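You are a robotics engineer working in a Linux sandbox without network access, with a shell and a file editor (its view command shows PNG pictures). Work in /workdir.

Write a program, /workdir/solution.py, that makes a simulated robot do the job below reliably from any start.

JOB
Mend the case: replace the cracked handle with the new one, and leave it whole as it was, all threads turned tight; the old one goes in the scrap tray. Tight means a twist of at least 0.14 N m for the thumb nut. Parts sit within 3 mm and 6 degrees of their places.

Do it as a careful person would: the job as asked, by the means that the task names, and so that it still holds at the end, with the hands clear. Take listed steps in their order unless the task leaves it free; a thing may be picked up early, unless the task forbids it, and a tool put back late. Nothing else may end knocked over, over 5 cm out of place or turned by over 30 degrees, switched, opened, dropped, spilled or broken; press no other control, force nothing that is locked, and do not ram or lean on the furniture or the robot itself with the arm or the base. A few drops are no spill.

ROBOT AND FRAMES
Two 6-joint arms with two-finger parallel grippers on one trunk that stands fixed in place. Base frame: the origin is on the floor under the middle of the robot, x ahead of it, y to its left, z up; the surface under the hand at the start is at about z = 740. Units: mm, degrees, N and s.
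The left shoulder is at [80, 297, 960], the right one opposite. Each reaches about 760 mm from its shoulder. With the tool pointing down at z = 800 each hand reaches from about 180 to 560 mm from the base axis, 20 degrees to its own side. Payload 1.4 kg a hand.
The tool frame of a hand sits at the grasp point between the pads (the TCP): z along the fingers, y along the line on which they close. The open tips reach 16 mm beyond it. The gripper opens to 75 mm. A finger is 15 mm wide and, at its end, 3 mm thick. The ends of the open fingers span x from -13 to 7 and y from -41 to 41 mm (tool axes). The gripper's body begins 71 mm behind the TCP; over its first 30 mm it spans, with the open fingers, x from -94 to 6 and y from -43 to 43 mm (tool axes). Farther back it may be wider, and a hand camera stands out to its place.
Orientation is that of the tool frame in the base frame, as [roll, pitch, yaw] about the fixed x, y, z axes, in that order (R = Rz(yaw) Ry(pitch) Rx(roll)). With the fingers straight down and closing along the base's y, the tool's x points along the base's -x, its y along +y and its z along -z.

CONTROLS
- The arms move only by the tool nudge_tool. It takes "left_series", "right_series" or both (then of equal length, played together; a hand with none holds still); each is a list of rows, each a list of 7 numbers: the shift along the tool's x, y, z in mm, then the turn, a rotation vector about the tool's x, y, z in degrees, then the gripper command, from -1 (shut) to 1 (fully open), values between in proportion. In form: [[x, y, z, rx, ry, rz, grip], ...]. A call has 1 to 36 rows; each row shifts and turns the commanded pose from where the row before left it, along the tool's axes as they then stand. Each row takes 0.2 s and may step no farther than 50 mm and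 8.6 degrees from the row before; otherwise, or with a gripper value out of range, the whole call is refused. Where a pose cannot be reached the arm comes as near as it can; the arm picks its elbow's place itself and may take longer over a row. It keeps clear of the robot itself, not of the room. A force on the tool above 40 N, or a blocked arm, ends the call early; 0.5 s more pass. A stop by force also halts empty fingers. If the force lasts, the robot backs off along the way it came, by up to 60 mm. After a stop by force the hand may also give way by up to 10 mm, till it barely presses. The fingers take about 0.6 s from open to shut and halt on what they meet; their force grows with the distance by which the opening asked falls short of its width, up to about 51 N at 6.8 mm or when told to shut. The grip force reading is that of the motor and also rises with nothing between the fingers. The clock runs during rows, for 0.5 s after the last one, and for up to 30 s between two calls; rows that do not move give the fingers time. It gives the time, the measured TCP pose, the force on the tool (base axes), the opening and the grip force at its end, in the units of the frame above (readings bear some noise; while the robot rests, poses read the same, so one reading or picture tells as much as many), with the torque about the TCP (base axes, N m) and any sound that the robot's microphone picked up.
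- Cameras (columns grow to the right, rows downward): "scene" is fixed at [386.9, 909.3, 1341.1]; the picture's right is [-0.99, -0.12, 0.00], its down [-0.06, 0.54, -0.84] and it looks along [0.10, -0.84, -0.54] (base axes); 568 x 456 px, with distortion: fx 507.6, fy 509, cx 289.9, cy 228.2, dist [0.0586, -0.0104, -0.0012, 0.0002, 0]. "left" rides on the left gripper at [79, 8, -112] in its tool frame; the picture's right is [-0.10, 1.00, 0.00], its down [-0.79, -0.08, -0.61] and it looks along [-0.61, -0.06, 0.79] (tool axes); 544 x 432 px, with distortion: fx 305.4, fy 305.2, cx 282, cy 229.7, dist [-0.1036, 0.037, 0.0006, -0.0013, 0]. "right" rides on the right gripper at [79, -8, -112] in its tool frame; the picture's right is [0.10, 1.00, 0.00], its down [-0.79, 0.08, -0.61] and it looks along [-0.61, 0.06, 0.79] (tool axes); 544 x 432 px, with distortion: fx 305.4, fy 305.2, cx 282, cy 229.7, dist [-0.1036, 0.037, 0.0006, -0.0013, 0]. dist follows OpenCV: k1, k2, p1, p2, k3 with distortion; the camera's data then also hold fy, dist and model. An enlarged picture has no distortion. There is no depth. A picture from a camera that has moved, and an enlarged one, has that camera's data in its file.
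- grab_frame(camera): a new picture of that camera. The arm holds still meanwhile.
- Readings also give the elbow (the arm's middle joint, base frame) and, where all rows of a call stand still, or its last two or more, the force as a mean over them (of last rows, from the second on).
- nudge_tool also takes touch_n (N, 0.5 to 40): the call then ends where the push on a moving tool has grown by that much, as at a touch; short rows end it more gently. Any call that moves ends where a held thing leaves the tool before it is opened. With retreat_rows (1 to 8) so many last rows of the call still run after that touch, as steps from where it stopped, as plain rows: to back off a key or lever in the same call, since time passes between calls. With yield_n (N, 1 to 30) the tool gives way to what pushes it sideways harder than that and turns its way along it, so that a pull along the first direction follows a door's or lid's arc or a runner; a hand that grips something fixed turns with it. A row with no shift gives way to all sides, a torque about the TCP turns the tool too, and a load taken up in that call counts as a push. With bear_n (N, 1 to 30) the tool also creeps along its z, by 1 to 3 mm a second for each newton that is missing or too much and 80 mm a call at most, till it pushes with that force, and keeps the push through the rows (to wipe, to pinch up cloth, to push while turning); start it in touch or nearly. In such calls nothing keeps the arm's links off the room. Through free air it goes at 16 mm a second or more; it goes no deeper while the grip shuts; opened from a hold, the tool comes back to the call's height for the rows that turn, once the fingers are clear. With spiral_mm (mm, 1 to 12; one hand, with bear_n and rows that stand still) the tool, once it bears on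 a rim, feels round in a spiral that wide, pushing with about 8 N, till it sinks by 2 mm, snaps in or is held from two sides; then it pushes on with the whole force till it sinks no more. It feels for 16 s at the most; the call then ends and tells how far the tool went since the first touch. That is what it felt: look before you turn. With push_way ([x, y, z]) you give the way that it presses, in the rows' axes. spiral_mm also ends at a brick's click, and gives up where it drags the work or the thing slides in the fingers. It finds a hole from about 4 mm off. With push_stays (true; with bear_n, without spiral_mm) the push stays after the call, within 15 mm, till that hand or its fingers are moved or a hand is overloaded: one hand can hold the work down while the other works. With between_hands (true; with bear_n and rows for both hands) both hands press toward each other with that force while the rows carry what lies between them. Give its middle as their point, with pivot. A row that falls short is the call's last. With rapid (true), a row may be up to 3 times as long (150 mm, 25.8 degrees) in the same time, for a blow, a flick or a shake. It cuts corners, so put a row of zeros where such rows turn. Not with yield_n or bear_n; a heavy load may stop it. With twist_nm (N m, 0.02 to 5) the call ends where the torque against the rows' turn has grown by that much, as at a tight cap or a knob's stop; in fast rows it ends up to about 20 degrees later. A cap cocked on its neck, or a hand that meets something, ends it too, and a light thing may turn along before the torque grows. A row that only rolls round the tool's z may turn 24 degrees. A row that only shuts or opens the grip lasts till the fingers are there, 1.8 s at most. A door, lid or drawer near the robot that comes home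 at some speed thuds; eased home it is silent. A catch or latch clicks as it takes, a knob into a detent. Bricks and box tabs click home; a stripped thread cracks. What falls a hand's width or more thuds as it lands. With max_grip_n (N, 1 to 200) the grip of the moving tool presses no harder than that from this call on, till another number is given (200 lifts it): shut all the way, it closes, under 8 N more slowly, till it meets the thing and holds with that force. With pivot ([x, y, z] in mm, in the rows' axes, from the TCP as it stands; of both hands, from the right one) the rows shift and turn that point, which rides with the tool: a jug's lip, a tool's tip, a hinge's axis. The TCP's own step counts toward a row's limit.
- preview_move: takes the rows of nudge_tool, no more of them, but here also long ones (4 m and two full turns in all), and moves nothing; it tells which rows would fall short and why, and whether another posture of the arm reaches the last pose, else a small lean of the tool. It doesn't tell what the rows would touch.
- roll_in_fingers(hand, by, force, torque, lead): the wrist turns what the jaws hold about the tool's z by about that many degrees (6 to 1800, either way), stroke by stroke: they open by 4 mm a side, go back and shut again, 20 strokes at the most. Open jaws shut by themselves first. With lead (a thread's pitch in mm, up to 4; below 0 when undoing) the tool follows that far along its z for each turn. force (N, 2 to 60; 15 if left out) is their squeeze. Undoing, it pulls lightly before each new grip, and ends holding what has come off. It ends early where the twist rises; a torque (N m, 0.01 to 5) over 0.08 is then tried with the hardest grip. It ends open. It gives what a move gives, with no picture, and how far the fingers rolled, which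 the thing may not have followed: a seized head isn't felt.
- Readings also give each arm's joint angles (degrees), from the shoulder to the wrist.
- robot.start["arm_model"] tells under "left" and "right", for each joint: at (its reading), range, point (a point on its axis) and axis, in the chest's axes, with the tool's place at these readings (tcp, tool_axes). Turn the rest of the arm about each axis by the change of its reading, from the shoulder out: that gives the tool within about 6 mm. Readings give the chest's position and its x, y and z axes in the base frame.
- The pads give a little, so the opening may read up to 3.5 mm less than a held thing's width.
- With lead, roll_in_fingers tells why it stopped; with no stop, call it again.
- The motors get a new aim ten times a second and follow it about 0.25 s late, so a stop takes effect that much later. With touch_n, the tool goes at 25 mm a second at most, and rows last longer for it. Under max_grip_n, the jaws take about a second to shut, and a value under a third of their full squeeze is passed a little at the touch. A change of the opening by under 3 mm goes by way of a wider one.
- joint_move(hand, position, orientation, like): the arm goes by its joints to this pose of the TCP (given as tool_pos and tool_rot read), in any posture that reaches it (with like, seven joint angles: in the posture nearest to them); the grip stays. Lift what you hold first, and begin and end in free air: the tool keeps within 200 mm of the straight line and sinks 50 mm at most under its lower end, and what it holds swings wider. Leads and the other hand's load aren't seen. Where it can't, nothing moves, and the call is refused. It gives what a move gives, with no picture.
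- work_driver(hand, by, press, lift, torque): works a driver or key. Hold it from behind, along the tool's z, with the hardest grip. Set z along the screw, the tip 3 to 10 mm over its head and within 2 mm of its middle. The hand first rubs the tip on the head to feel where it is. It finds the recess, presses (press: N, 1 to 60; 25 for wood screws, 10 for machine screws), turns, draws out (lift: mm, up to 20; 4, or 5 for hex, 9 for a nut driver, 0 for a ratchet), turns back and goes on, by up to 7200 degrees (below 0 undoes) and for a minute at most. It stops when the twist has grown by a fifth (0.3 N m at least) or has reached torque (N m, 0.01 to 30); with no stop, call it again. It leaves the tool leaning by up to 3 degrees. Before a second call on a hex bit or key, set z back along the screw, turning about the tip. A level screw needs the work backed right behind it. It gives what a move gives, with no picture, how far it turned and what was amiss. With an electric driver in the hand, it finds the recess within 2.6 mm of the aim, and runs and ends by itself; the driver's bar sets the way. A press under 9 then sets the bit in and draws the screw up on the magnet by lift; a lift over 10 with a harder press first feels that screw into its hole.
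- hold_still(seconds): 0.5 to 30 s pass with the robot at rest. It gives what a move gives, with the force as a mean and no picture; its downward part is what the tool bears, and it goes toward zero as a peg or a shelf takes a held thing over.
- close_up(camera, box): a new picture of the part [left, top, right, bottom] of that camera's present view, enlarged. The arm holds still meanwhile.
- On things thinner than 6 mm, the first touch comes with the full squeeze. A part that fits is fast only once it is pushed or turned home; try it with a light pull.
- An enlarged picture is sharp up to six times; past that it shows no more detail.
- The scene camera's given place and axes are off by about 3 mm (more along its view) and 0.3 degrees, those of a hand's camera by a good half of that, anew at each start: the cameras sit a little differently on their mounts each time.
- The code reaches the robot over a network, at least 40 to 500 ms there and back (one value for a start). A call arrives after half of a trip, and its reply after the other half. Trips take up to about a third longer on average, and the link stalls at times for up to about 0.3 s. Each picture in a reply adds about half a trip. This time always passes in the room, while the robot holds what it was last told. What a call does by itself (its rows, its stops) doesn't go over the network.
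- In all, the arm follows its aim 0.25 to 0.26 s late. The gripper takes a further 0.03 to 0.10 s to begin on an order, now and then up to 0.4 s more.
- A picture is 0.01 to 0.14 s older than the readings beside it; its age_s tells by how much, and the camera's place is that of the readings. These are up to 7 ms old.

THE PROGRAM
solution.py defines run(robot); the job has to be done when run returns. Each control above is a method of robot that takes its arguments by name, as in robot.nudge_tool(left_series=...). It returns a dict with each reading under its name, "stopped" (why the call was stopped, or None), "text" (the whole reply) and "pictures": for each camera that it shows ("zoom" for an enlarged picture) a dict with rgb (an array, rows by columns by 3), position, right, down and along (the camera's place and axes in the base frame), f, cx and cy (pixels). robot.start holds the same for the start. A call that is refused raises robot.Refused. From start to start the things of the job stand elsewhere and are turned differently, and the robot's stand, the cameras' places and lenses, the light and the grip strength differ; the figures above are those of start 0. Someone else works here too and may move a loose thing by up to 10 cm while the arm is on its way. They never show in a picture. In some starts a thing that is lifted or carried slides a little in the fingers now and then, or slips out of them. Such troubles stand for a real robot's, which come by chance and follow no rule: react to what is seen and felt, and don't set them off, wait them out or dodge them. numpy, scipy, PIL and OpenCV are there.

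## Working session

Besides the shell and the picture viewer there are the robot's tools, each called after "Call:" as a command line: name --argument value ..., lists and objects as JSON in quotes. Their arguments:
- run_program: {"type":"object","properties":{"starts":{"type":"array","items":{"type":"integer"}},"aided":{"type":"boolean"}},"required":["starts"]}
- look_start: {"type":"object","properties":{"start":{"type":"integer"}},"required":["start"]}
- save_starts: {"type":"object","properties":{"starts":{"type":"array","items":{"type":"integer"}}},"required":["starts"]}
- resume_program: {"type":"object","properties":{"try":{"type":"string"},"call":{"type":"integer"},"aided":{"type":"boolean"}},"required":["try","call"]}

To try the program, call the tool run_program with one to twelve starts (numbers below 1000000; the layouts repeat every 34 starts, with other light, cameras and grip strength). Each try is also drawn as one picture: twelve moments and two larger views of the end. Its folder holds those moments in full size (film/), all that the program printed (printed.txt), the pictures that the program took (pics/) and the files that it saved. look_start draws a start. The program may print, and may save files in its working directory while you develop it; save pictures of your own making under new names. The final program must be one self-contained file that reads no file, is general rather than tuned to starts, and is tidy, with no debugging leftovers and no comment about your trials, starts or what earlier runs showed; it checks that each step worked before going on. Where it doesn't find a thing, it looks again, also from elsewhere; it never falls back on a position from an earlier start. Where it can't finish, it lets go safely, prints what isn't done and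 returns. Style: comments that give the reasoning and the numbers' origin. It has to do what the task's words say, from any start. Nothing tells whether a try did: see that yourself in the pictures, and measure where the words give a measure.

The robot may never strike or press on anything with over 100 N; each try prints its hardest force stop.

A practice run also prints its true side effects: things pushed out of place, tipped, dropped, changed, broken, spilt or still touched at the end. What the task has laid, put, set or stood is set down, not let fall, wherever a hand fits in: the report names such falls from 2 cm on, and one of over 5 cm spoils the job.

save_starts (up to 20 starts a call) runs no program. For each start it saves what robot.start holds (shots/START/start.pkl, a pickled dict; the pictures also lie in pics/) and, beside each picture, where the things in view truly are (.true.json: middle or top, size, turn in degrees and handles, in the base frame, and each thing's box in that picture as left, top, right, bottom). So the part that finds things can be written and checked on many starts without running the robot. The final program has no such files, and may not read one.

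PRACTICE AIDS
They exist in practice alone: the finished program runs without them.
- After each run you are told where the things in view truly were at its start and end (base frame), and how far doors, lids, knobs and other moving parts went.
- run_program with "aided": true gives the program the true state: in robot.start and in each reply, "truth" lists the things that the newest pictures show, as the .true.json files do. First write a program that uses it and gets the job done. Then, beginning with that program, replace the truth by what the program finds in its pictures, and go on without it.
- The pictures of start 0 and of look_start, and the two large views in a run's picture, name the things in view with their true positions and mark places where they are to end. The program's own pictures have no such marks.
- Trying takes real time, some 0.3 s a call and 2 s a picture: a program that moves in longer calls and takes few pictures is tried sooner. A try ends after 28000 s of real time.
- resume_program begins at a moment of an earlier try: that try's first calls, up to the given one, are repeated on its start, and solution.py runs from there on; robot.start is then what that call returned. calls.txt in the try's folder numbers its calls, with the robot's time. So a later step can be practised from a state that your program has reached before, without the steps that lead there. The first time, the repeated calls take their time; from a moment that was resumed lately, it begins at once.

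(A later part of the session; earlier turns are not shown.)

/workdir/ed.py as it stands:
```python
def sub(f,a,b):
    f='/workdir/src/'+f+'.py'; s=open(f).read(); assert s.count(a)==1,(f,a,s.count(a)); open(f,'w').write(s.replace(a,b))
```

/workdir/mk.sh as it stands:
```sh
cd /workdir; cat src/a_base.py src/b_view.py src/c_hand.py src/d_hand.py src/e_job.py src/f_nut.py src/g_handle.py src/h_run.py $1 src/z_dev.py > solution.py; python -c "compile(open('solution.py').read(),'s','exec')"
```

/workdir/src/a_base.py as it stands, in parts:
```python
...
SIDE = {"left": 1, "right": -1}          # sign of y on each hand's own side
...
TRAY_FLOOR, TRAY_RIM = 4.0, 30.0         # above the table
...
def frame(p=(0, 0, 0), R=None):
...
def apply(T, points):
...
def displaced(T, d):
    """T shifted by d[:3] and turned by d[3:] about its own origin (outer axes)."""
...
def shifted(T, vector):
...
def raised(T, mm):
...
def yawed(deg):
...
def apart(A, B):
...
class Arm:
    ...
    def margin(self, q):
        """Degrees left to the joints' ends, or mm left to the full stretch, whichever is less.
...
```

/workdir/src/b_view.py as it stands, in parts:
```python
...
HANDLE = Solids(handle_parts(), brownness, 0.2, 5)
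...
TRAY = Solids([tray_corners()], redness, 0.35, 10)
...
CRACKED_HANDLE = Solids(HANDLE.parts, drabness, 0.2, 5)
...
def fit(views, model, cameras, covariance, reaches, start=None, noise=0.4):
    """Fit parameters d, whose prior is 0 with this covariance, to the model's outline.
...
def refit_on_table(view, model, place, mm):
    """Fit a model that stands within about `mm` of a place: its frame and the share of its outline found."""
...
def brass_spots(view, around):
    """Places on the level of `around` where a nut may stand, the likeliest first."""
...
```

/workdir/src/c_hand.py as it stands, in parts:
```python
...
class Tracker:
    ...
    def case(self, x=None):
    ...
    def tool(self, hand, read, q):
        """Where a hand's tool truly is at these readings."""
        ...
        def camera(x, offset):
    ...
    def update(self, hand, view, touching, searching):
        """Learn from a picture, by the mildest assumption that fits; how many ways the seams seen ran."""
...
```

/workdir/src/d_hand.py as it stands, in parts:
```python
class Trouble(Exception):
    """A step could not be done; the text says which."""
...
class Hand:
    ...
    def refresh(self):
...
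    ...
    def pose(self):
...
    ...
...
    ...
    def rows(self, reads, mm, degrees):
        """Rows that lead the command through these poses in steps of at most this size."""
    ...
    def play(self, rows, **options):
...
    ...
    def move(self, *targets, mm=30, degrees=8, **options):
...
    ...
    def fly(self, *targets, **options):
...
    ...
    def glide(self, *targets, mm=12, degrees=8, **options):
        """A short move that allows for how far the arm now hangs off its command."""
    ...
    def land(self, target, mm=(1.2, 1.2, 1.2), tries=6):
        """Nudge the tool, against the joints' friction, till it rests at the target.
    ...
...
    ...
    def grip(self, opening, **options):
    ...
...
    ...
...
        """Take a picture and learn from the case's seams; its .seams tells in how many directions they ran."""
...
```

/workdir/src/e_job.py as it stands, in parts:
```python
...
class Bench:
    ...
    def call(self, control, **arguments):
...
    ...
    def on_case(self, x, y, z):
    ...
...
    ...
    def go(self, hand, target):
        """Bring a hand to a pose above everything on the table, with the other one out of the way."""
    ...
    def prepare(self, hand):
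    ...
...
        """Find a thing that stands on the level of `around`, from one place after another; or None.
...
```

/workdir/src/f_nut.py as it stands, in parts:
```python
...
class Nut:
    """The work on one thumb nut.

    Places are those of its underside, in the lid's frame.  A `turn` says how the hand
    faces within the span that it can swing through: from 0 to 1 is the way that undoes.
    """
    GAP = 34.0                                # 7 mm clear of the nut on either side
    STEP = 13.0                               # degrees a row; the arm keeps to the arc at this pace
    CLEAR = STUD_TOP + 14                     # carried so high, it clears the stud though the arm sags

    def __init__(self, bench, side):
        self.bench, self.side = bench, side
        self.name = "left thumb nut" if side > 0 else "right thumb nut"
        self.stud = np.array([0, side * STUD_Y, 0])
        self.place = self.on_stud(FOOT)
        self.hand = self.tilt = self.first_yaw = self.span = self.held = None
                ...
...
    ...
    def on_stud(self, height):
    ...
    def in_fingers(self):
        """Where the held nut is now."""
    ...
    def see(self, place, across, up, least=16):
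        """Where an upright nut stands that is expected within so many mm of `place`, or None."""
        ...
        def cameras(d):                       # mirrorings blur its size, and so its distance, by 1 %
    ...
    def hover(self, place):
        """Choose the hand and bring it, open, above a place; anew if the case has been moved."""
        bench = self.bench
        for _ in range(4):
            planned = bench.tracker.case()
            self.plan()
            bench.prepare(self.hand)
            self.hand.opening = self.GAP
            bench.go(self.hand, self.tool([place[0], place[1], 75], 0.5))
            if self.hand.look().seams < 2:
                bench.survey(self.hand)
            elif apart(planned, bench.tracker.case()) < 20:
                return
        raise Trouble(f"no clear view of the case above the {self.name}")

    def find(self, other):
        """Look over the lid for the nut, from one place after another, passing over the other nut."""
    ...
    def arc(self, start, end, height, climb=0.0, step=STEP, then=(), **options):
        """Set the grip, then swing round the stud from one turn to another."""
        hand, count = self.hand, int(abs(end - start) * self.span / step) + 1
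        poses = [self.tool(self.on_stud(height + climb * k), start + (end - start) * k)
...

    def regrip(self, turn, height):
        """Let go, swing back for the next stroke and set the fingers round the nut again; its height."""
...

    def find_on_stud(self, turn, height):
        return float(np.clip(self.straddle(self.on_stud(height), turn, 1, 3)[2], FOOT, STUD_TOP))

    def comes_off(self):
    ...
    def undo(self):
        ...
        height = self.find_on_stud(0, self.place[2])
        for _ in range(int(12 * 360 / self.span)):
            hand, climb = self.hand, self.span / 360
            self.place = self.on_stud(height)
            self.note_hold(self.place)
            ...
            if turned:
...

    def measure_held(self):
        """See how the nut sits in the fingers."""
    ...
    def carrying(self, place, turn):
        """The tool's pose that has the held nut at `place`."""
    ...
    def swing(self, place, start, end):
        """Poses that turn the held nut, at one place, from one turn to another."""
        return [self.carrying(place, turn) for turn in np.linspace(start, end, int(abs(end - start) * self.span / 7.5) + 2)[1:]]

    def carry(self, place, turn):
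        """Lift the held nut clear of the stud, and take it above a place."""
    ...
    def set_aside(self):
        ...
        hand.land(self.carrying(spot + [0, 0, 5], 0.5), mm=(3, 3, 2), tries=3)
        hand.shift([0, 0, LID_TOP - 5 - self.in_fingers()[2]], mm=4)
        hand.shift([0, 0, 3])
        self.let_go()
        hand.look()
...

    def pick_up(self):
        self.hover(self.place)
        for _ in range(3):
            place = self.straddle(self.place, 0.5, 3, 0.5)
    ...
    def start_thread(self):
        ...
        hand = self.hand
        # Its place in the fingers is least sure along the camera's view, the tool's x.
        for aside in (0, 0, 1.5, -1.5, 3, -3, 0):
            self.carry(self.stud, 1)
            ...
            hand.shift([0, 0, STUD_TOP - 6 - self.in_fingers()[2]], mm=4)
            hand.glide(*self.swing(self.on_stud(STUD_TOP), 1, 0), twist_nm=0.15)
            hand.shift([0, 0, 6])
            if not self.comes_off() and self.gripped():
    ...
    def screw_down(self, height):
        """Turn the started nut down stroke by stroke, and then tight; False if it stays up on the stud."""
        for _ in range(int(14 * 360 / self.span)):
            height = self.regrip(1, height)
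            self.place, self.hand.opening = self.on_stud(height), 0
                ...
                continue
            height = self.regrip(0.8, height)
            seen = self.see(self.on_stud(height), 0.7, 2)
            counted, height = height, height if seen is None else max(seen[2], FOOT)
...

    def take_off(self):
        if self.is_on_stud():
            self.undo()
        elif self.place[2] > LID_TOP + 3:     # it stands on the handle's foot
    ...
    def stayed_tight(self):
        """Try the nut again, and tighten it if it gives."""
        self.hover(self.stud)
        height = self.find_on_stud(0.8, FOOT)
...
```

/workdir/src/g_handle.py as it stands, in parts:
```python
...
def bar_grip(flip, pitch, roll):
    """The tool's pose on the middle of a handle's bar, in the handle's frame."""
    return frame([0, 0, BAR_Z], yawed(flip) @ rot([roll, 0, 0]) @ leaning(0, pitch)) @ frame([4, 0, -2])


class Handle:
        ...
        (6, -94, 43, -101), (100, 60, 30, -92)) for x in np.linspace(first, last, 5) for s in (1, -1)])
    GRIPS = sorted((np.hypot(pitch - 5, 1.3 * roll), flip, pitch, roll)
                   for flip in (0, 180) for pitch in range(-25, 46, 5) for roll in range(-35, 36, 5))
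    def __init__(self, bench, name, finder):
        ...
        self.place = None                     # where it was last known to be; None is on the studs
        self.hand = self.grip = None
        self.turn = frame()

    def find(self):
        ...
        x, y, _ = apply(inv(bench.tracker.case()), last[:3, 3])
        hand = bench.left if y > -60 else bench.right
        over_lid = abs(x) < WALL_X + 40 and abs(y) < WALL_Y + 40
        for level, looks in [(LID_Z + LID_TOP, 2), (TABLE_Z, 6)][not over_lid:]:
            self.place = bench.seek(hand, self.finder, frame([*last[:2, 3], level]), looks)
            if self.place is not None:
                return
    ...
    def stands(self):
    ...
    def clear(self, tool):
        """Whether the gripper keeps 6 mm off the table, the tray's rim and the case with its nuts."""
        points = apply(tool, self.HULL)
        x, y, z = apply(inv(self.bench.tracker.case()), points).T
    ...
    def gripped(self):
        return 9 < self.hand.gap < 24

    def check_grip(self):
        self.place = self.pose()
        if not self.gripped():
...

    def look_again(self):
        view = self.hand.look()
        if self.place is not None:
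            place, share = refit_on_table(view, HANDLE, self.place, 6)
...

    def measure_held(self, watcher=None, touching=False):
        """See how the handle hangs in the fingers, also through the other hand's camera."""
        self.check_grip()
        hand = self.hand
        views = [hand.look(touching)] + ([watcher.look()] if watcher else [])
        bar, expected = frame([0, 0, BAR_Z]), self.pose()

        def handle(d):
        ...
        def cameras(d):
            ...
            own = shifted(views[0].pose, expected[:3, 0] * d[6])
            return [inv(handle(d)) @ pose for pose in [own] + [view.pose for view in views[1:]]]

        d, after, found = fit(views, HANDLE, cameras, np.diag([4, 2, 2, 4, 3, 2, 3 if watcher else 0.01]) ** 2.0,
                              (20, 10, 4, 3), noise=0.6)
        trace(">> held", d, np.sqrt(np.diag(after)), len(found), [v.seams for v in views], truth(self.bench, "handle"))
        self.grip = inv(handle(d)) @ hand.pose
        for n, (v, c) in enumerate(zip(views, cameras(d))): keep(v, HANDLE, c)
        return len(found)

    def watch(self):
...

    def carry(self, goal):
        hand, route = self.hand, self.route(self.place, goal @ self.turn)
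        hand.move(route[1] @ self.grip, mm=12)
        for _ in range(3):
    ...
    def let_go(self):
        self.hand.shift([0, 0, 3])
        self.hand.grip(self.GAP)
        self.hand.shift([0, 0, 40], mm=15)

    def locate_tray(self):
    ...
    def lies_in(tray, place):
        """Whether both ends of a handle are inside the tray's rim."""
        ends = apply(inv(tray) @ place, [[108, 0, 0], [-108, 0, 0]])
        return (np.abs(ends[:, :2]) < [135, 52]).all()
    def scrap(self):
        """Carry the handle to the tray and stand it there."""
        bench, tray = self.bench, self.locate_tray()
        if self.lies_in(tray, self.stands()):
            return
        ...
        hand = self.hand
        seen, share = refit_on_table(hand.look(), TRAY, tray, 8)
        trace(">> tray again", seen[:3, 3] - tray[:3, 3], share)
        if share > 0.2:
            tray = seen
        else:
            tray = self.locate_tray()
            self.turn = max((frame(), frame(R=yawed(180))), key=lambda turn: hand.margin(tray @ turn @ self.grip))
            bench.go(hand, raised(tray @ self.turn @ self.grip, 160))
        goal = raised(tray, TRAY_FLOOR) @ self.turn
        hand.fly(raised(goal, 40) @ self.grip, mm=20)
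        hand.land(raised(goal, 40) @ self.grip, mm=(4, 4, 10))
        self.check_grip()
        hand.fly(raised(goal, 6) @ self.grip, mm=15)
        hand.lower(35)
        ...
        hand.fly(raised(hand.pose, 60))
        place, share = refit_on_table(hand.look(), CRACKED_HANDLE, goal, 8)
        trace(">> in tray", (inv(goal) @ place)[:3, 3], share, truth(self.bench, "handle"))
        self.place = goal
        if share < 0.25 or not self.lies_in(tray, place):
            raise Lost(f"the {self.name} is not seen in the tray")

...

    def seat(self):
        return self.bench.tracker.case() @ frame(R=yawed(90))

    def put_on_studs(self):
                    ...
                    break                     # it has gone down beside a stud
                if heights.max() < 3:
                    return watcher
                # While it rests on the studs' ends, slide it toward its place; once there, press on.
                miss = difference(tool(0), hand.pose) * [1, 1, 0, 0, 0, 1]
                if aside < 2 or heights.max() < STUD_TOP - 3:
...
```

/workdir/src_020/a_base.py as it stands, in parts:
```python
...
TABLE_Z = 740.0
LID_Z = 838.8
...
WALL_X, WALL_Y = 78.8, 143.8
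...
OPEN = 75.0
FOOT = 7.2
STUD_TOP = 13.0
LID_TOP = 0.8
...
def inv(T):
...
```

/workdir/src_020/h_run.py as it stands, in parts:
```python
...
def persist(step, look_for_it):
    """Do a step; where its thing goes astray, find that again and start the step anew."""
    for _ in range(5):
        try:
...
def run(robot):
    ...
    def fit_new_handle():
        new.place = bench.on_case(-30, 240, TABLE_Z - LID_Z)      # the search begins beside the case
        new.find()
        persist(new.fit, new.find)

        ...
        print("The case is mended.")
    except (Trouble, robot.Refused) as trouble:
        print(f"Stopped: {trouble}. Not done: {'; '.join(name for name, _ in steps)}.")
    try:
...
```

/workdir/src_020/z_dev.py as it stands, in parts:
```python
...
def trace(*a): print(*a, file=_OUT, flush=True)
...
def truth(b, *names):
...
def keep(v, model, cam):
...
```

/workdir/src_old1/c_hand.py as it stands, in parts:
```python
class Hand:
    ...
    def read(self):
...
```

```bash
cd /workdir && python - <<'E'
from ed import sub
# ---------------- d_hand
sub('d_hand', '''    def refresh(self):
''', '''    def refresh(self):
        """Take the tool's pose from the newest readings."""
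''')
sub('d_hand', '''    def pose(self):
        return self.tracker.tool''', '''    def pose(self):
        """Where the tool truly is."""
        return self.tracker.tool''')
sub('d_hand', '''            if margin < -30:
                break
''', '''            if margin < -30:
                break                         # out of reach whatever the errors are
''')
sub('d_hand', '''    def row(self, step=np.zeros(6)):
''', '''    def row(self, step=(0,) * 6):
''')
sub('d_hand', '''        """Run rows; True if all of them ran."""
''', '''        """Run rows, at most 36 to a call; True if all of them ran."""
''')
sub('d_hand', '''    def move(self, *targets, mm=30, degrees=8, **options):
''', '''    def move(self, *targets, mm=30, degrees=8, **options):
        """Command the tool through true poses, by steps within a row's limits (50 mm, 8.6 degrees)."""
''')
sub('d_hand', '''    def fly(self, *targets, **options):
''', '''    def fly(self, *targets, **options):
        """A move through free air."""
''')
sub('d_hand', '''        """Nudge the tool, against the joints' friction, till it rests at the target."""
''', '''        """Nudge the tool, against the joints' friction, till it rests at the target.

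        A joint that breaks free overshoots, so each nudge makes up only 70 % of the miss.
        """
''')
sub('d_hand', '''            if (np.abs(miss[:3]) < mm).all():
                return True
            if np.linalg.norm(self.aim[:3, 3] - self.read[:3, 3]) > 12:
                break                         # friction holds it back by less: it has met something
            self.play(self.rows([displaced(self.aim, 0.7 * miss)], 10, 4) + [self.row()])
        return False
''', '''            if (np.abs(miss[:3]) < mm).all():
                break
            if apart(self.aim, self.read) > 12:
                break                         # friction holds it back by less: it has met something
            self.play(self.rows([displaced(self.aim, 0.7 * miss)], 10, 4) + [self.row()])
''')
sub('d_hand', '''    def shift(self, vector, mm=10, **options):
        return self.play(self.rows([shifted(self.aim, vector)], mm, 4), **options)
''', '''    def shift(self, vector, mm=10):
        """Shift the command; against a stop, the soft arm presses with about 0.5 N for each mm."""
        self.play(self.rows([shifted(self.aim, vector)], mm, 4))
''')
sub('d_hand', '''        self.play([self.row()], **options)
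        return self.gap
''', '''        self.play([self.row()], **options)
''')
sub('d_hand', 'def picture(self, box=(0, 0, 544, 432)):\n', 'def picture(self, box=(0, 0, *PICTURE)):\n')
sub('d_hand', '''        picture = self.bench.call("close_up"''', '''        """A close-up even of the whole view, since close-ups come without distortion."""
        picture = self.bench.call("close_up"''')
sub('d_hand', '544 - 1.25 * half)', 'PICTURE[0] - 1.25 * half)')
sub('d_hand', '432 - half)', 'PICTURE[1] - half)')
sub('d_hand', '''        view = self.picture((150, 130, 410, 338))
''', '''        view = self.picture((150, 130, 410, 338))             # the part that shows the fingertips
''')
sub('d_hand', '''< 12:
            return False
''', '''< 12:
            return False                      # each finger has to show 30 mm of its outline
''')
sub('d_hand', 'def look(self, touching=False, search=False):', 'def look(self, touching=False, searching=False):')
sub('d_hand', 'self.tracker.update(self, view, touching, search)', 'self.tracker.update(self, view, touching, searching)')
# ---------------- e_job
sub('e_job', '''    def call(self, control, **arguments):
''', '''    def call(self, control, **arguments):
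        """Use one of the robot's controls, and keep the readings that it gives."""
''')
sub('e_job', '''    def other(self, hand):
''', '''    def beside(self, side):
        """A place on the table beyond one end of the case, where the search for a thing begins."""
        return self.on_case(-40, side * (WALL_Y + 100), TABLE_Z - LID_Z)

    def other(self, hand):
''')
sub('e_job', '''        """Straight up, till the fingertips are well above a handle on the lid."""
''', '''        """Straight up, till the fingertips are 20 mm above a handle on the lid."""
''')
sub('e_job', '''        hand.opening = hand.opening and OPEN
        for x, y, z, tilt in ((335, 70, 1050, 20), (380, 0, 1020, 15), (350, 200, 1050, 20), (270, 50, 1030, 10),
                              (430, 100, 990, 20), (300, -60, 1030, 20)):
''', '''        hand.open_if_empty()
        for x, y, z, tilt in self.LOOKOUTS:
''')
sub('e_job', '''    """The robot with its two hands, and the case as they see it."""
''', '''    """The robot with its two hands, and the case as they see it."""
    # Poses from which a hand's camera covers the table that both hands reach: x, y to its own side, z, tilt.
    LOOKOUTS = ((335, 70, 1050, 20), (380, 0, 1020, 15), (350, 200, 1050, 20), (270, 50, 1030, 10),
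                (430, 100, 990, 20), (300, -60, 1030, 20))
''')
sub('e_job', 'hand.look(search=True)', 'hand.look(searching=True)')
sub('e_job', '''    def seek(self, hand, finder, around, looks=6):
        """Find a thing that stands on the level of `around`, from one place after another; or None."""
        self.prepare(hand)
        hand.opening = hand.opening and OPEN
''', '''    def seek(self, finder, around, looks=6):
        """Find a thing that stands on the level of `around`, from one place after another; or None.

        Half of its outline has to show; a quarter is worth a second look, aimed right at it.
        """
        hand = self.left if apply(inv(self.tracker.case()), around[:3, 3])[1] > -60 else self.right
        self.prepare(hand)
        hand.open_if_empty()
''')
sub('e_job', '''        return None

    def withdraw''', '''        return None

    def seek_beside(self, finder, side, name):
        """Find a thing on the table at one end of the case, or else at the other."""
        for end in (side, -side):
            place = self.seek(finder, self.beside(end))
            if place is not None:
                return place
        raise Trouble(f"the {name} was not found")

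    def withdraw''')
sub('d_hand', '''    def picture(self, box''', '''    def open_if_empty(self):
        """With the next move, take the fingers out of the camera's way."""
        if self.opening > 0:
            self.opening = OPEN

    def picture(self, box''')
# ---------------- f_nut
sub('f_nut', '''                def reaches(yaw):
                    grip''', '''                def reaches(yaw):             # with room to spare: a nearly straight arm bends unread
                    grip''')
sub('f_nut', '''                back, on = (10 * len(list(takewhile(reaches, ahead + sense * np.arange(10, 101, 10)))) for sense in (-1, 1))
''', '''                back, on = (10 * len(list(takewhile(reaches, ahead + sense * np.arange(10, 101, 10))))
                            for sense in (-1, 1))
                # Tilt makes the wrist swing wide, and past 30 degrees the gripper comes near the handle.
''')
sub('f_nut', '''        """Choose the hand, the tilt and the span of yaw that give the longest strokes."""
''', '''        """Choose the hand, the tilt and the span of yaw that give the longest strokes.

        Tilted by 10 degrees or more, the camera sees the nut between the fingers and the arm reaches farther.
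        """
''')
sub('f_nut', '''    def tool(self, place, turn):
''', '''    def tool(self, place, turn):
        """The tool's pose for gripping a nut that stands at `place`."""
''')
sub('f_nut', '''            for spot in brass_spots(self.hand.look(), self.bench.on_case(0, y, LID_TOP)):
                place = apply(inv(self.bench.tracker.case()), spot[:3, 3])
''', '''            spots = brass_spots(self.hand.look(), self.bench.on_case(0, y, LID_TOP))
            places = [apply(inv(self.bench.tracker.case()), spot[:3, 3]) for spot in spots]
            for place in places + [self.on_stud(STUD_TOP), self.on_stud(FOOT)]:
''')
sub('f_nut', '''            hand = self.hand
            hand.fly(self.tool(place + [0, 0, 22], turn))
            seen = self.see(place, across, up) if hand.look().seams else None
''', '''            hand, case = self.hand, self.bench.tracker.case()
            hand.fly(self.tool(place + [0, 0, 22], turn))         # the nut is 14 mm high
            if hand.look().seams and apart(case, self.bench.tracker.case()) > 20:
                continue                      # the case has been moved meanwhile
            seen = self.see(place, across, up)
''')
E
grep -n "\.land(\|\.shift(.*=\|\.grip(" src/[e-h]*.py | grep -v "^[^:]*:[0-9]*: *\(self\.\)\?hand\.\(land\|shift\|grip\)"
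```

```text
(no output)
```

```bash
cd /workdir && python - <<'E'
from ed import sub
sub('f_nut', '''            if hand.look().seams and apart(case, self.bench.tracker.case()) > 20:
                continue                      # the case has been moved meanwhile
            seen = self.see(place, across, up)
''', '''            seams = hand.look().seams
            if apart(case, self.bench.tracker.case()) > 20:
                continue                      # the case has been moved meanwhile
            seen = self.see(place, across, up) if seams else None
''')
sub('f_nut', '''        """Set the grip, then swing round the stud from one turn to another."""
''', '''        """Set the grip, then swing round the stud from one turn to another; True if nothing stopped it."""
''')
sub('f_nut', '''    def find_on_stud(self, turn, height):
''', '''    def find_on_stud(self, turn, height):
        """Straddle the nut on its stud; the height at which it is seen."""
''')
sub('f_nut', '''        for _ in range(int(12 * 360 / self.span)):
            hand, climb = self.hand, self.span / 360
''', '''        for _ in range(int(12 * 360 / self.span)):            # twice the thread's six turns
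            hand, climb = self.hand, self.span / 360          # the pitch is 1 mm
''')
sub('f_nut', '''        return [self.carrying(place, turn) for turn in np.linspace(start, end, int(abs(end - start) * self.span / 7.5) + 2)[1:]]
''', '''        count = int(abs(end - start) * self.span / 7.5) + 1
        return [self.carrying(place, turn) for turn in np.linspace(start, end, count + 1)[1:]]
''')
sub('f_nut', '''        hand.shift([0, 0, LID_TOP - 5 - self.in_fingers()[2]], mm=4)
        hand.shift([0, 0, 3])
''', '''        # Press it on the lid by 5 mm of command, to be sure that it stands, and ease off before letting go.
        hand.shift([0, 0, LID_TOP - 5 - self.in_fingers()[2]], mm=4)
        hand.shift([0, 0, 3])
''')
sub('f_nut', '''    def pick_up(self):
''', '''    def pick_up(self):
        """Take the loose nut from where it stands."""
''')
sub('f_nut', '''        # Its place in the fingers is least sure along the camera's view, the tool's x.
''', '''        # Its place in the fingers is least sure along the camera's view, the tool's x, so retries vary that.
''')
sub('f_nut', '''            hand.glide(*self.swing(self.on_stud(STUD_TOP), 1, 0), twist_nm=0.15)
''', '''            hand.glide(*self.swing(self.on_stud(STUD_TOP), 1, 0), twist_nm=0.15)      # a cocked nut is not forced
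''')
sub('f_nut', '''        for _ in range(int(14 * 360 / self.span)):
''', '''        for _ in range(int(14 * 360 / self.span)):            # six turns, with room for strokes that slip
''')
sub('f_nut', '''            height = self.regrip(0.8, height)
''', '''            # The twist has risen, or by the count of turns the nut is down: see whether it is.
            height = self.regrip(0.8, height)
''')
sub('f_nut', '''    def take_off(self):
''', '''    def take_off(self):
        """Get the nut out of the handle's way, wherever it is."""
''')
sub('f_nut', '''        """Try the nut again, and tighten it if it gives."""
''', '''        """Try the nut again, and tighten it if it gives by more than wrist and pads do, some 12 degrees."""
''')
# ---------------- g_handle
sub('g_handle', '''    """The tool's pose on the middle of a handle's bar, in the handle's frame."""
''', '''    """The tool's pose on the middle of a handle's bar, in the handle's frame."""
    # The middle of the pads lies 4 mm from the TCP along the tool's -x, and 2 mm beyond it.
''')
sub('g_handle', '''    GAP = 34.0
''', '''    GAP = 34.0                                # 10 mm clear of the bar on either side
''')
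sub('g_handle', '''    GRIPS = sorted(''', '''    # The grips by steepness.  Roll counts for more than pitch, since the pads then pinch above and below the bar.
    GRIPS = sorted(''')
sub('g_handle', '''        self.hand = self.grip = None
        self.turn = frame()
''', '''        self.hand = self.grip = None          # the grip is the tool's pose in the handle's frame
        self.turn = frame()                   # both ends are alike, so it may be put down turned by half
''')
sub('g_handle', '''        hand = bench.left if y > -60 else bench.right
''', '')
sub('g_handle', '''        for level, looks in [(LID_Z + LID_TOP, 2), (TABLE_Z, 6)][not over_lid:]:
            self.place = bench.seek(hand, self.finder, frame([*last[:2, 3], level]), looks)
''', '''        for level, looks in [(LID_Z + LID_TOP, 2)] * bool(over_lid) + [(TABLE_Z, 6)]:
            self.place = bench.seek(self.finder, frame([*last[:2, 3], level]), looks)
''')
sub('g_handle', '''        """Whether the gripper keeps 6 mm off the table, the tray's rim and the case with its nuts."""
''', '''        """Whether the gripper keeps off the table, and off the case with its catches and the nuts on it."""
''')
sub('g_handle', '''        return 9 < self.hand.gap < 24

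    def check_grip(self):
''', '''        return 9 < self.hand.gap < 24         # the bar is 15 mm thick, a foot 28 mm wide

    def check_grip(self):
        """Note where the held handle is, and that it is still held."""
''')
sub('g_handle', '''    def look_again(self):
''', '''    def look_again(self):
        """On the way to the handle, see that it still stands where it was seen; its place."""
''')
sub('g_handle', '''    def pose(self):
        return self.hand.pose''', '''    def pose(self):
        """Where the held handle is."""
        return self.hand.pose''')
sub('g_handle', '''        d, after, found = fit(views, HANDLE, cameras, np.diag([4, 2, 2, 4, 3, 2, 3 if watcher else 0.01]) ** 2.0,
                              (20, 10, 4, 3), noise=0.6)
        trace(">> held", d, np.sqrt(np.diag(after)), len(found), [v.seams for v in views], truth(self.bench, "handle"))
        self.grip = inv(handle(d)) @ hand.pose
        for n, (v, c) in enumerate(zip(views, cameras(d))): keep(v, HANDLE, c)
        return len(found)
''', '''        # The pads leave it freest to slide along its bar and to swing about it.
        d = fit(views, HANDLE, cameras, np.diag([4, 2, 2, 4, 3, 2, 3]) ** 2.0, (20, 10, 4, 3), noise=0.6)[0]
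        trace(">> held", d, [int(v.seams) for v in views], truth(self.bench, "handle"))
        self.grip = inv(handle(d)) @ hand.pose
''')
sub('g_handle', '''    def measure_held(self, watcher=None, touching=False):
        """See how the handle hangs in the fingers, also through the other hand's camera."""
''', '''    def measure_held(self, watcher, touching=False):
        """See how the handle hangs in the fingers, through both hands' cameras."""
''')
sub('g_handle', '''        views = [hand.look(touching)] + ([watcher.look()] if watcher else [])
''', '''        views = [hand.look(touching), watcher.look()]
''')
sub('g_handle', '''            return [inv(handle(d)) @ pose for pose in [own] + [view.pose for view in views[1:]]]
''', '''            return [inv(handle(d)) @ pose for pose in (own, views[1].pose)]
''')
sub('g_handle', '''    def carry(self, goal):
''', '''    def carry(self, goal):
        """Lift the held handle straight up, and take it above its goal."""
''')
sub('g_handle', '''        self.hand.shift([0, 0, 3])
        self.hand.grip(self.GAP)
''', '''        self.hand.shift([0, 0, 3])            # ease the push, or the opened hand would dip
        self.hand.grip(self.GAP)
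''')
sub('g_handle', '''        bench = self.bench
        tray = bench.seek(bench.right, find_tray, bench.on_case(-50, -245, TABLE_Z - LID_Z))
        if tray is None:
            raise Trouble("the scrap tray was not found")
        return tray
''', '''        return self.bench.seek_beside(find_tray, SIDE["right"], "scrap tray")

    def follow_tray(self, tray):
        """See the tray below the held handle; if it has been moved, find it and go above it."""
        hand = self.hand
        seen, share = refit_on_table(hand.look(), TRAY, tray, 8)
        trace(">> tray again", seen[:3, 3] - tray[:3, 3], share)
        if share > 0.2:
            return seen
        tray = self.locate_tray()
        self.turn = max((frame(), frame(R=yawed(180))), key=lambda turn: hand.margin(tray @ turn @ self.grip))
        self.bench.go(hand, raised(tray @ self.turn @ self.grip, 160))
        return tray
''')
sub('g_handle', '''        """Whether both ends of a handle are inside the tray's rim."""
''', '''        """Whether both ends of a handle are over the tray's floor."""
''')
sub('g_handle', '''        bench, tray = self.bench, self.locate_tray()
''', '''        tray = self.locate_tray()
''')
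sub('g_handle', '''        seen, share = refit_on_table(hand.look(), TRAY, tray, 8)
        trace(">> tray again", seen[:3, 3] - tray[:3, 3], share)
        if share > 0.2:
            tray = seen
        else:
            tray = self.locate_tray()
            self.turn = max((frame(), frame(R=yawed(180))), key=lambda turn: hand.margin(tray @ turn @ self.grip))
            bench.go(hand, raised(tray @ self.turn @ self.grip, 160))
        goal = raised(tray, TRAY_FLOOR) @ self.turn
        hand.fly(raised(goal, 40) @ self.grip, mm=20)
        hand.land(raised(goal, 40) @ self.grip, mm=(4, 4, 10))
        self.check_grip()
''', '''        for height in (50, 40):               # its feet are still above the rim
            tray = self.follow_tray(tray)
            goal = raised(tray, TRAY_FLOOR) @ self.turn
            hand.fly(raised(goal, height) @ self.grip, mm=20)
            hand.land(raised(goal, height) @ self.grip, mm=(4, 4, 10))
            self.check_grip()
''')
sub('g_handle', '''        place, share = refit_on_table(hand.look(), CRACKED_HANDLE, goal, 8)
        trace(">> in tray", (inv(goal) @ place)[:3, 3], share, truth(self.bench, "handle"))
        self.place = goal
        if share < 0.25 or not self.lies_in(tray, place):
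''', '''        view, self.place = hand.look(), goal
        place, share = refit_on_table(view, CRACKED_HANDLE, goal, 8)
        tray, share_of_tray = refit_on_table(view, TRAY, tray, 8)
        trace(">> in tray", (inv(goal) @ place)[:3, 3], share, share_of_tray, truth(self.bench, "handle"))
        if share < 0.25 or share_of_tray < 0.2 or not self.lies_in(tray, place):
''')
sub('g_handle', '''    def seat(self):
''', '''    def seat(self):
        """Where a handle belongs on the case."""
''')
sub('g_handle', '''                if heights.max() < 3:
                    return watcher
                # While it rests on the studs' ends, slide it toward its place; once there, press on.
''', '''                if heights.max() < 3:
                    return watcher
                # While it rests on the studs' ends, slide it toward its place; once there, press on, up to 16 N.
''')
# ---------------- h_run
sub('h_run', '''        new.place = bench.on_case(-30, 240, TABLE_Z - LID_Z)      # the search begins beside the case
        new.find()
''', '''        new.place = bench.seek_beside(new.finder, SIDE["left"], new.name)
''')
sub('h_run', '''    """Do a step; where its thing goes astray, find that again and start the step anew."""
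''', '''    """Do a step; anew if it returns False, or if its thing goes astray and has been found again."""
''')
sub('h_run', '''    except (Trouble, robot.Refused) as trouble:
''', '''    except Exception as trouble:              # whatever went wrong, the hands must still let go safely
        trace(__import__("traceback").format_exc())
''')
E
cat > mkfinal.sh <<'E'
# builds the final program: the sources without the logging lines
cat src/a_base.py src/b_view.py src/c_hand.py src/d_hand.py src/e_job.py src/f_nut.py src/g_handle.py src/h_run.py | grep -v -E '^\s*(if tilt: )?(trace|mark)\(' > ${1:-solution.py}
E
sh mkfinal.sh final.py; python -m pyflakes final.py 2>&1 | head; python -c "import ast;ast.parse(open('final.py').read())"; awk 'length>120{print FILENAME": "FNR": "length}' final.py; grep -n -E 'trace|truth|keep\(|mark\(' final.py; wc -l final.py; sh mk.sh
```

```text
python3.13: No module named pyflakes
1643 final.py
```

```bash
cd /workdir && python - <<'E'
from ed import sub
sub('g_handle', '''        for level, looks in [(LID_Z + LID_TOP, 2)] * bool(over_lid) + [(TABLE_Z, 6)]:
''', '''        for level, looks in ((LID_Z + LID_TOP, 2), (TABLE_Z, 6)) if over_lid else ((TABLE_Z, 6),):
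''')
sub('g_handle', '''    # The grips by steepness.  Roll counts for more than pitch, since the pads then pinch above and below the bar.
''', '''    # The grips by steepness.  Roll counts for more than pitch, since it brings one finger near the ground.
''')
E
cat > lint.py <<'E'
import ast,re,sys,collections
s=open(sys.argv[1]).read(); t=ast.parse(s)
names=collections.Counter(re.findall(r'[A-Za-z_]\w*',re.sub(r'#.*|"""(?s:.*?)"""','',s)))
for n in ast.walk(t):
    if isinstance(n,(ast.FunctionDef,ast.ClassDef)) and names[n.name]<2 and not n.name.startswith('__'): print('unused def',n.name)
    if isinstance(n,ast.alias) and names[(n.asname or n.name)]<2: print('unused import',n.name)
    if isinstance(n,ast.FunctionDef):
        st={x.id for x in ast.walk(n) if isinstance(x,ast.Name) and isinstance(x.ctx,ast.Store)}|{a.arg for a in n.args.args}
        ld={x.id for x in ast.walk(n) if isinstance(x,ast.Name) and isinstance(x.ctx,ast.Load)}
        for v in st-ld-{'_','self'}: print('unused local',n.name,v)
    if isinstance(n,ast.Assign):
        for x in ast.walk(n):
            if isinstance(x,ast.Name) and isinstance(x.ctx,ast.Store) and names[x.id]<2 and x.id!='_': print('unused',x.id)
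            if isinstance(x,ast.Attribute) and isinstance(x.ctx,ast.Store) and names[x.attr]<2: print('unused attr',x.attr)
import builtins
defined={x.id for x in ast.walk(t) if isinstance(x,ast.Name) and isinstance(x.ctx,ast.Store)}|{a.arg for a in ast.walk(t) if isinstance(a,ast.arg)}|{n.name for n in ast.walk(t) if isinstance(n,(ast.FunctionDef,ast.ClassDef,ast.ExceptHandler))}|{n.asname or n.name for n in ast.walk(t) if isinstance(n,ast.alias)}|set(dir(builtins))
print('undefined',{x.id for x in ast.walk(t) if isinstance(x,ast.Name)}-defined)
print('long',[i+1 for i,l in enumerate(s.split('\n')) if len(l)>120])
E
sh mkfinal.sh final.py; python lint.py final.py; sh mk.sh
```

```text
unused local outline reach
unused local outline eye
unused local outline reach
undefined set()
long []
```

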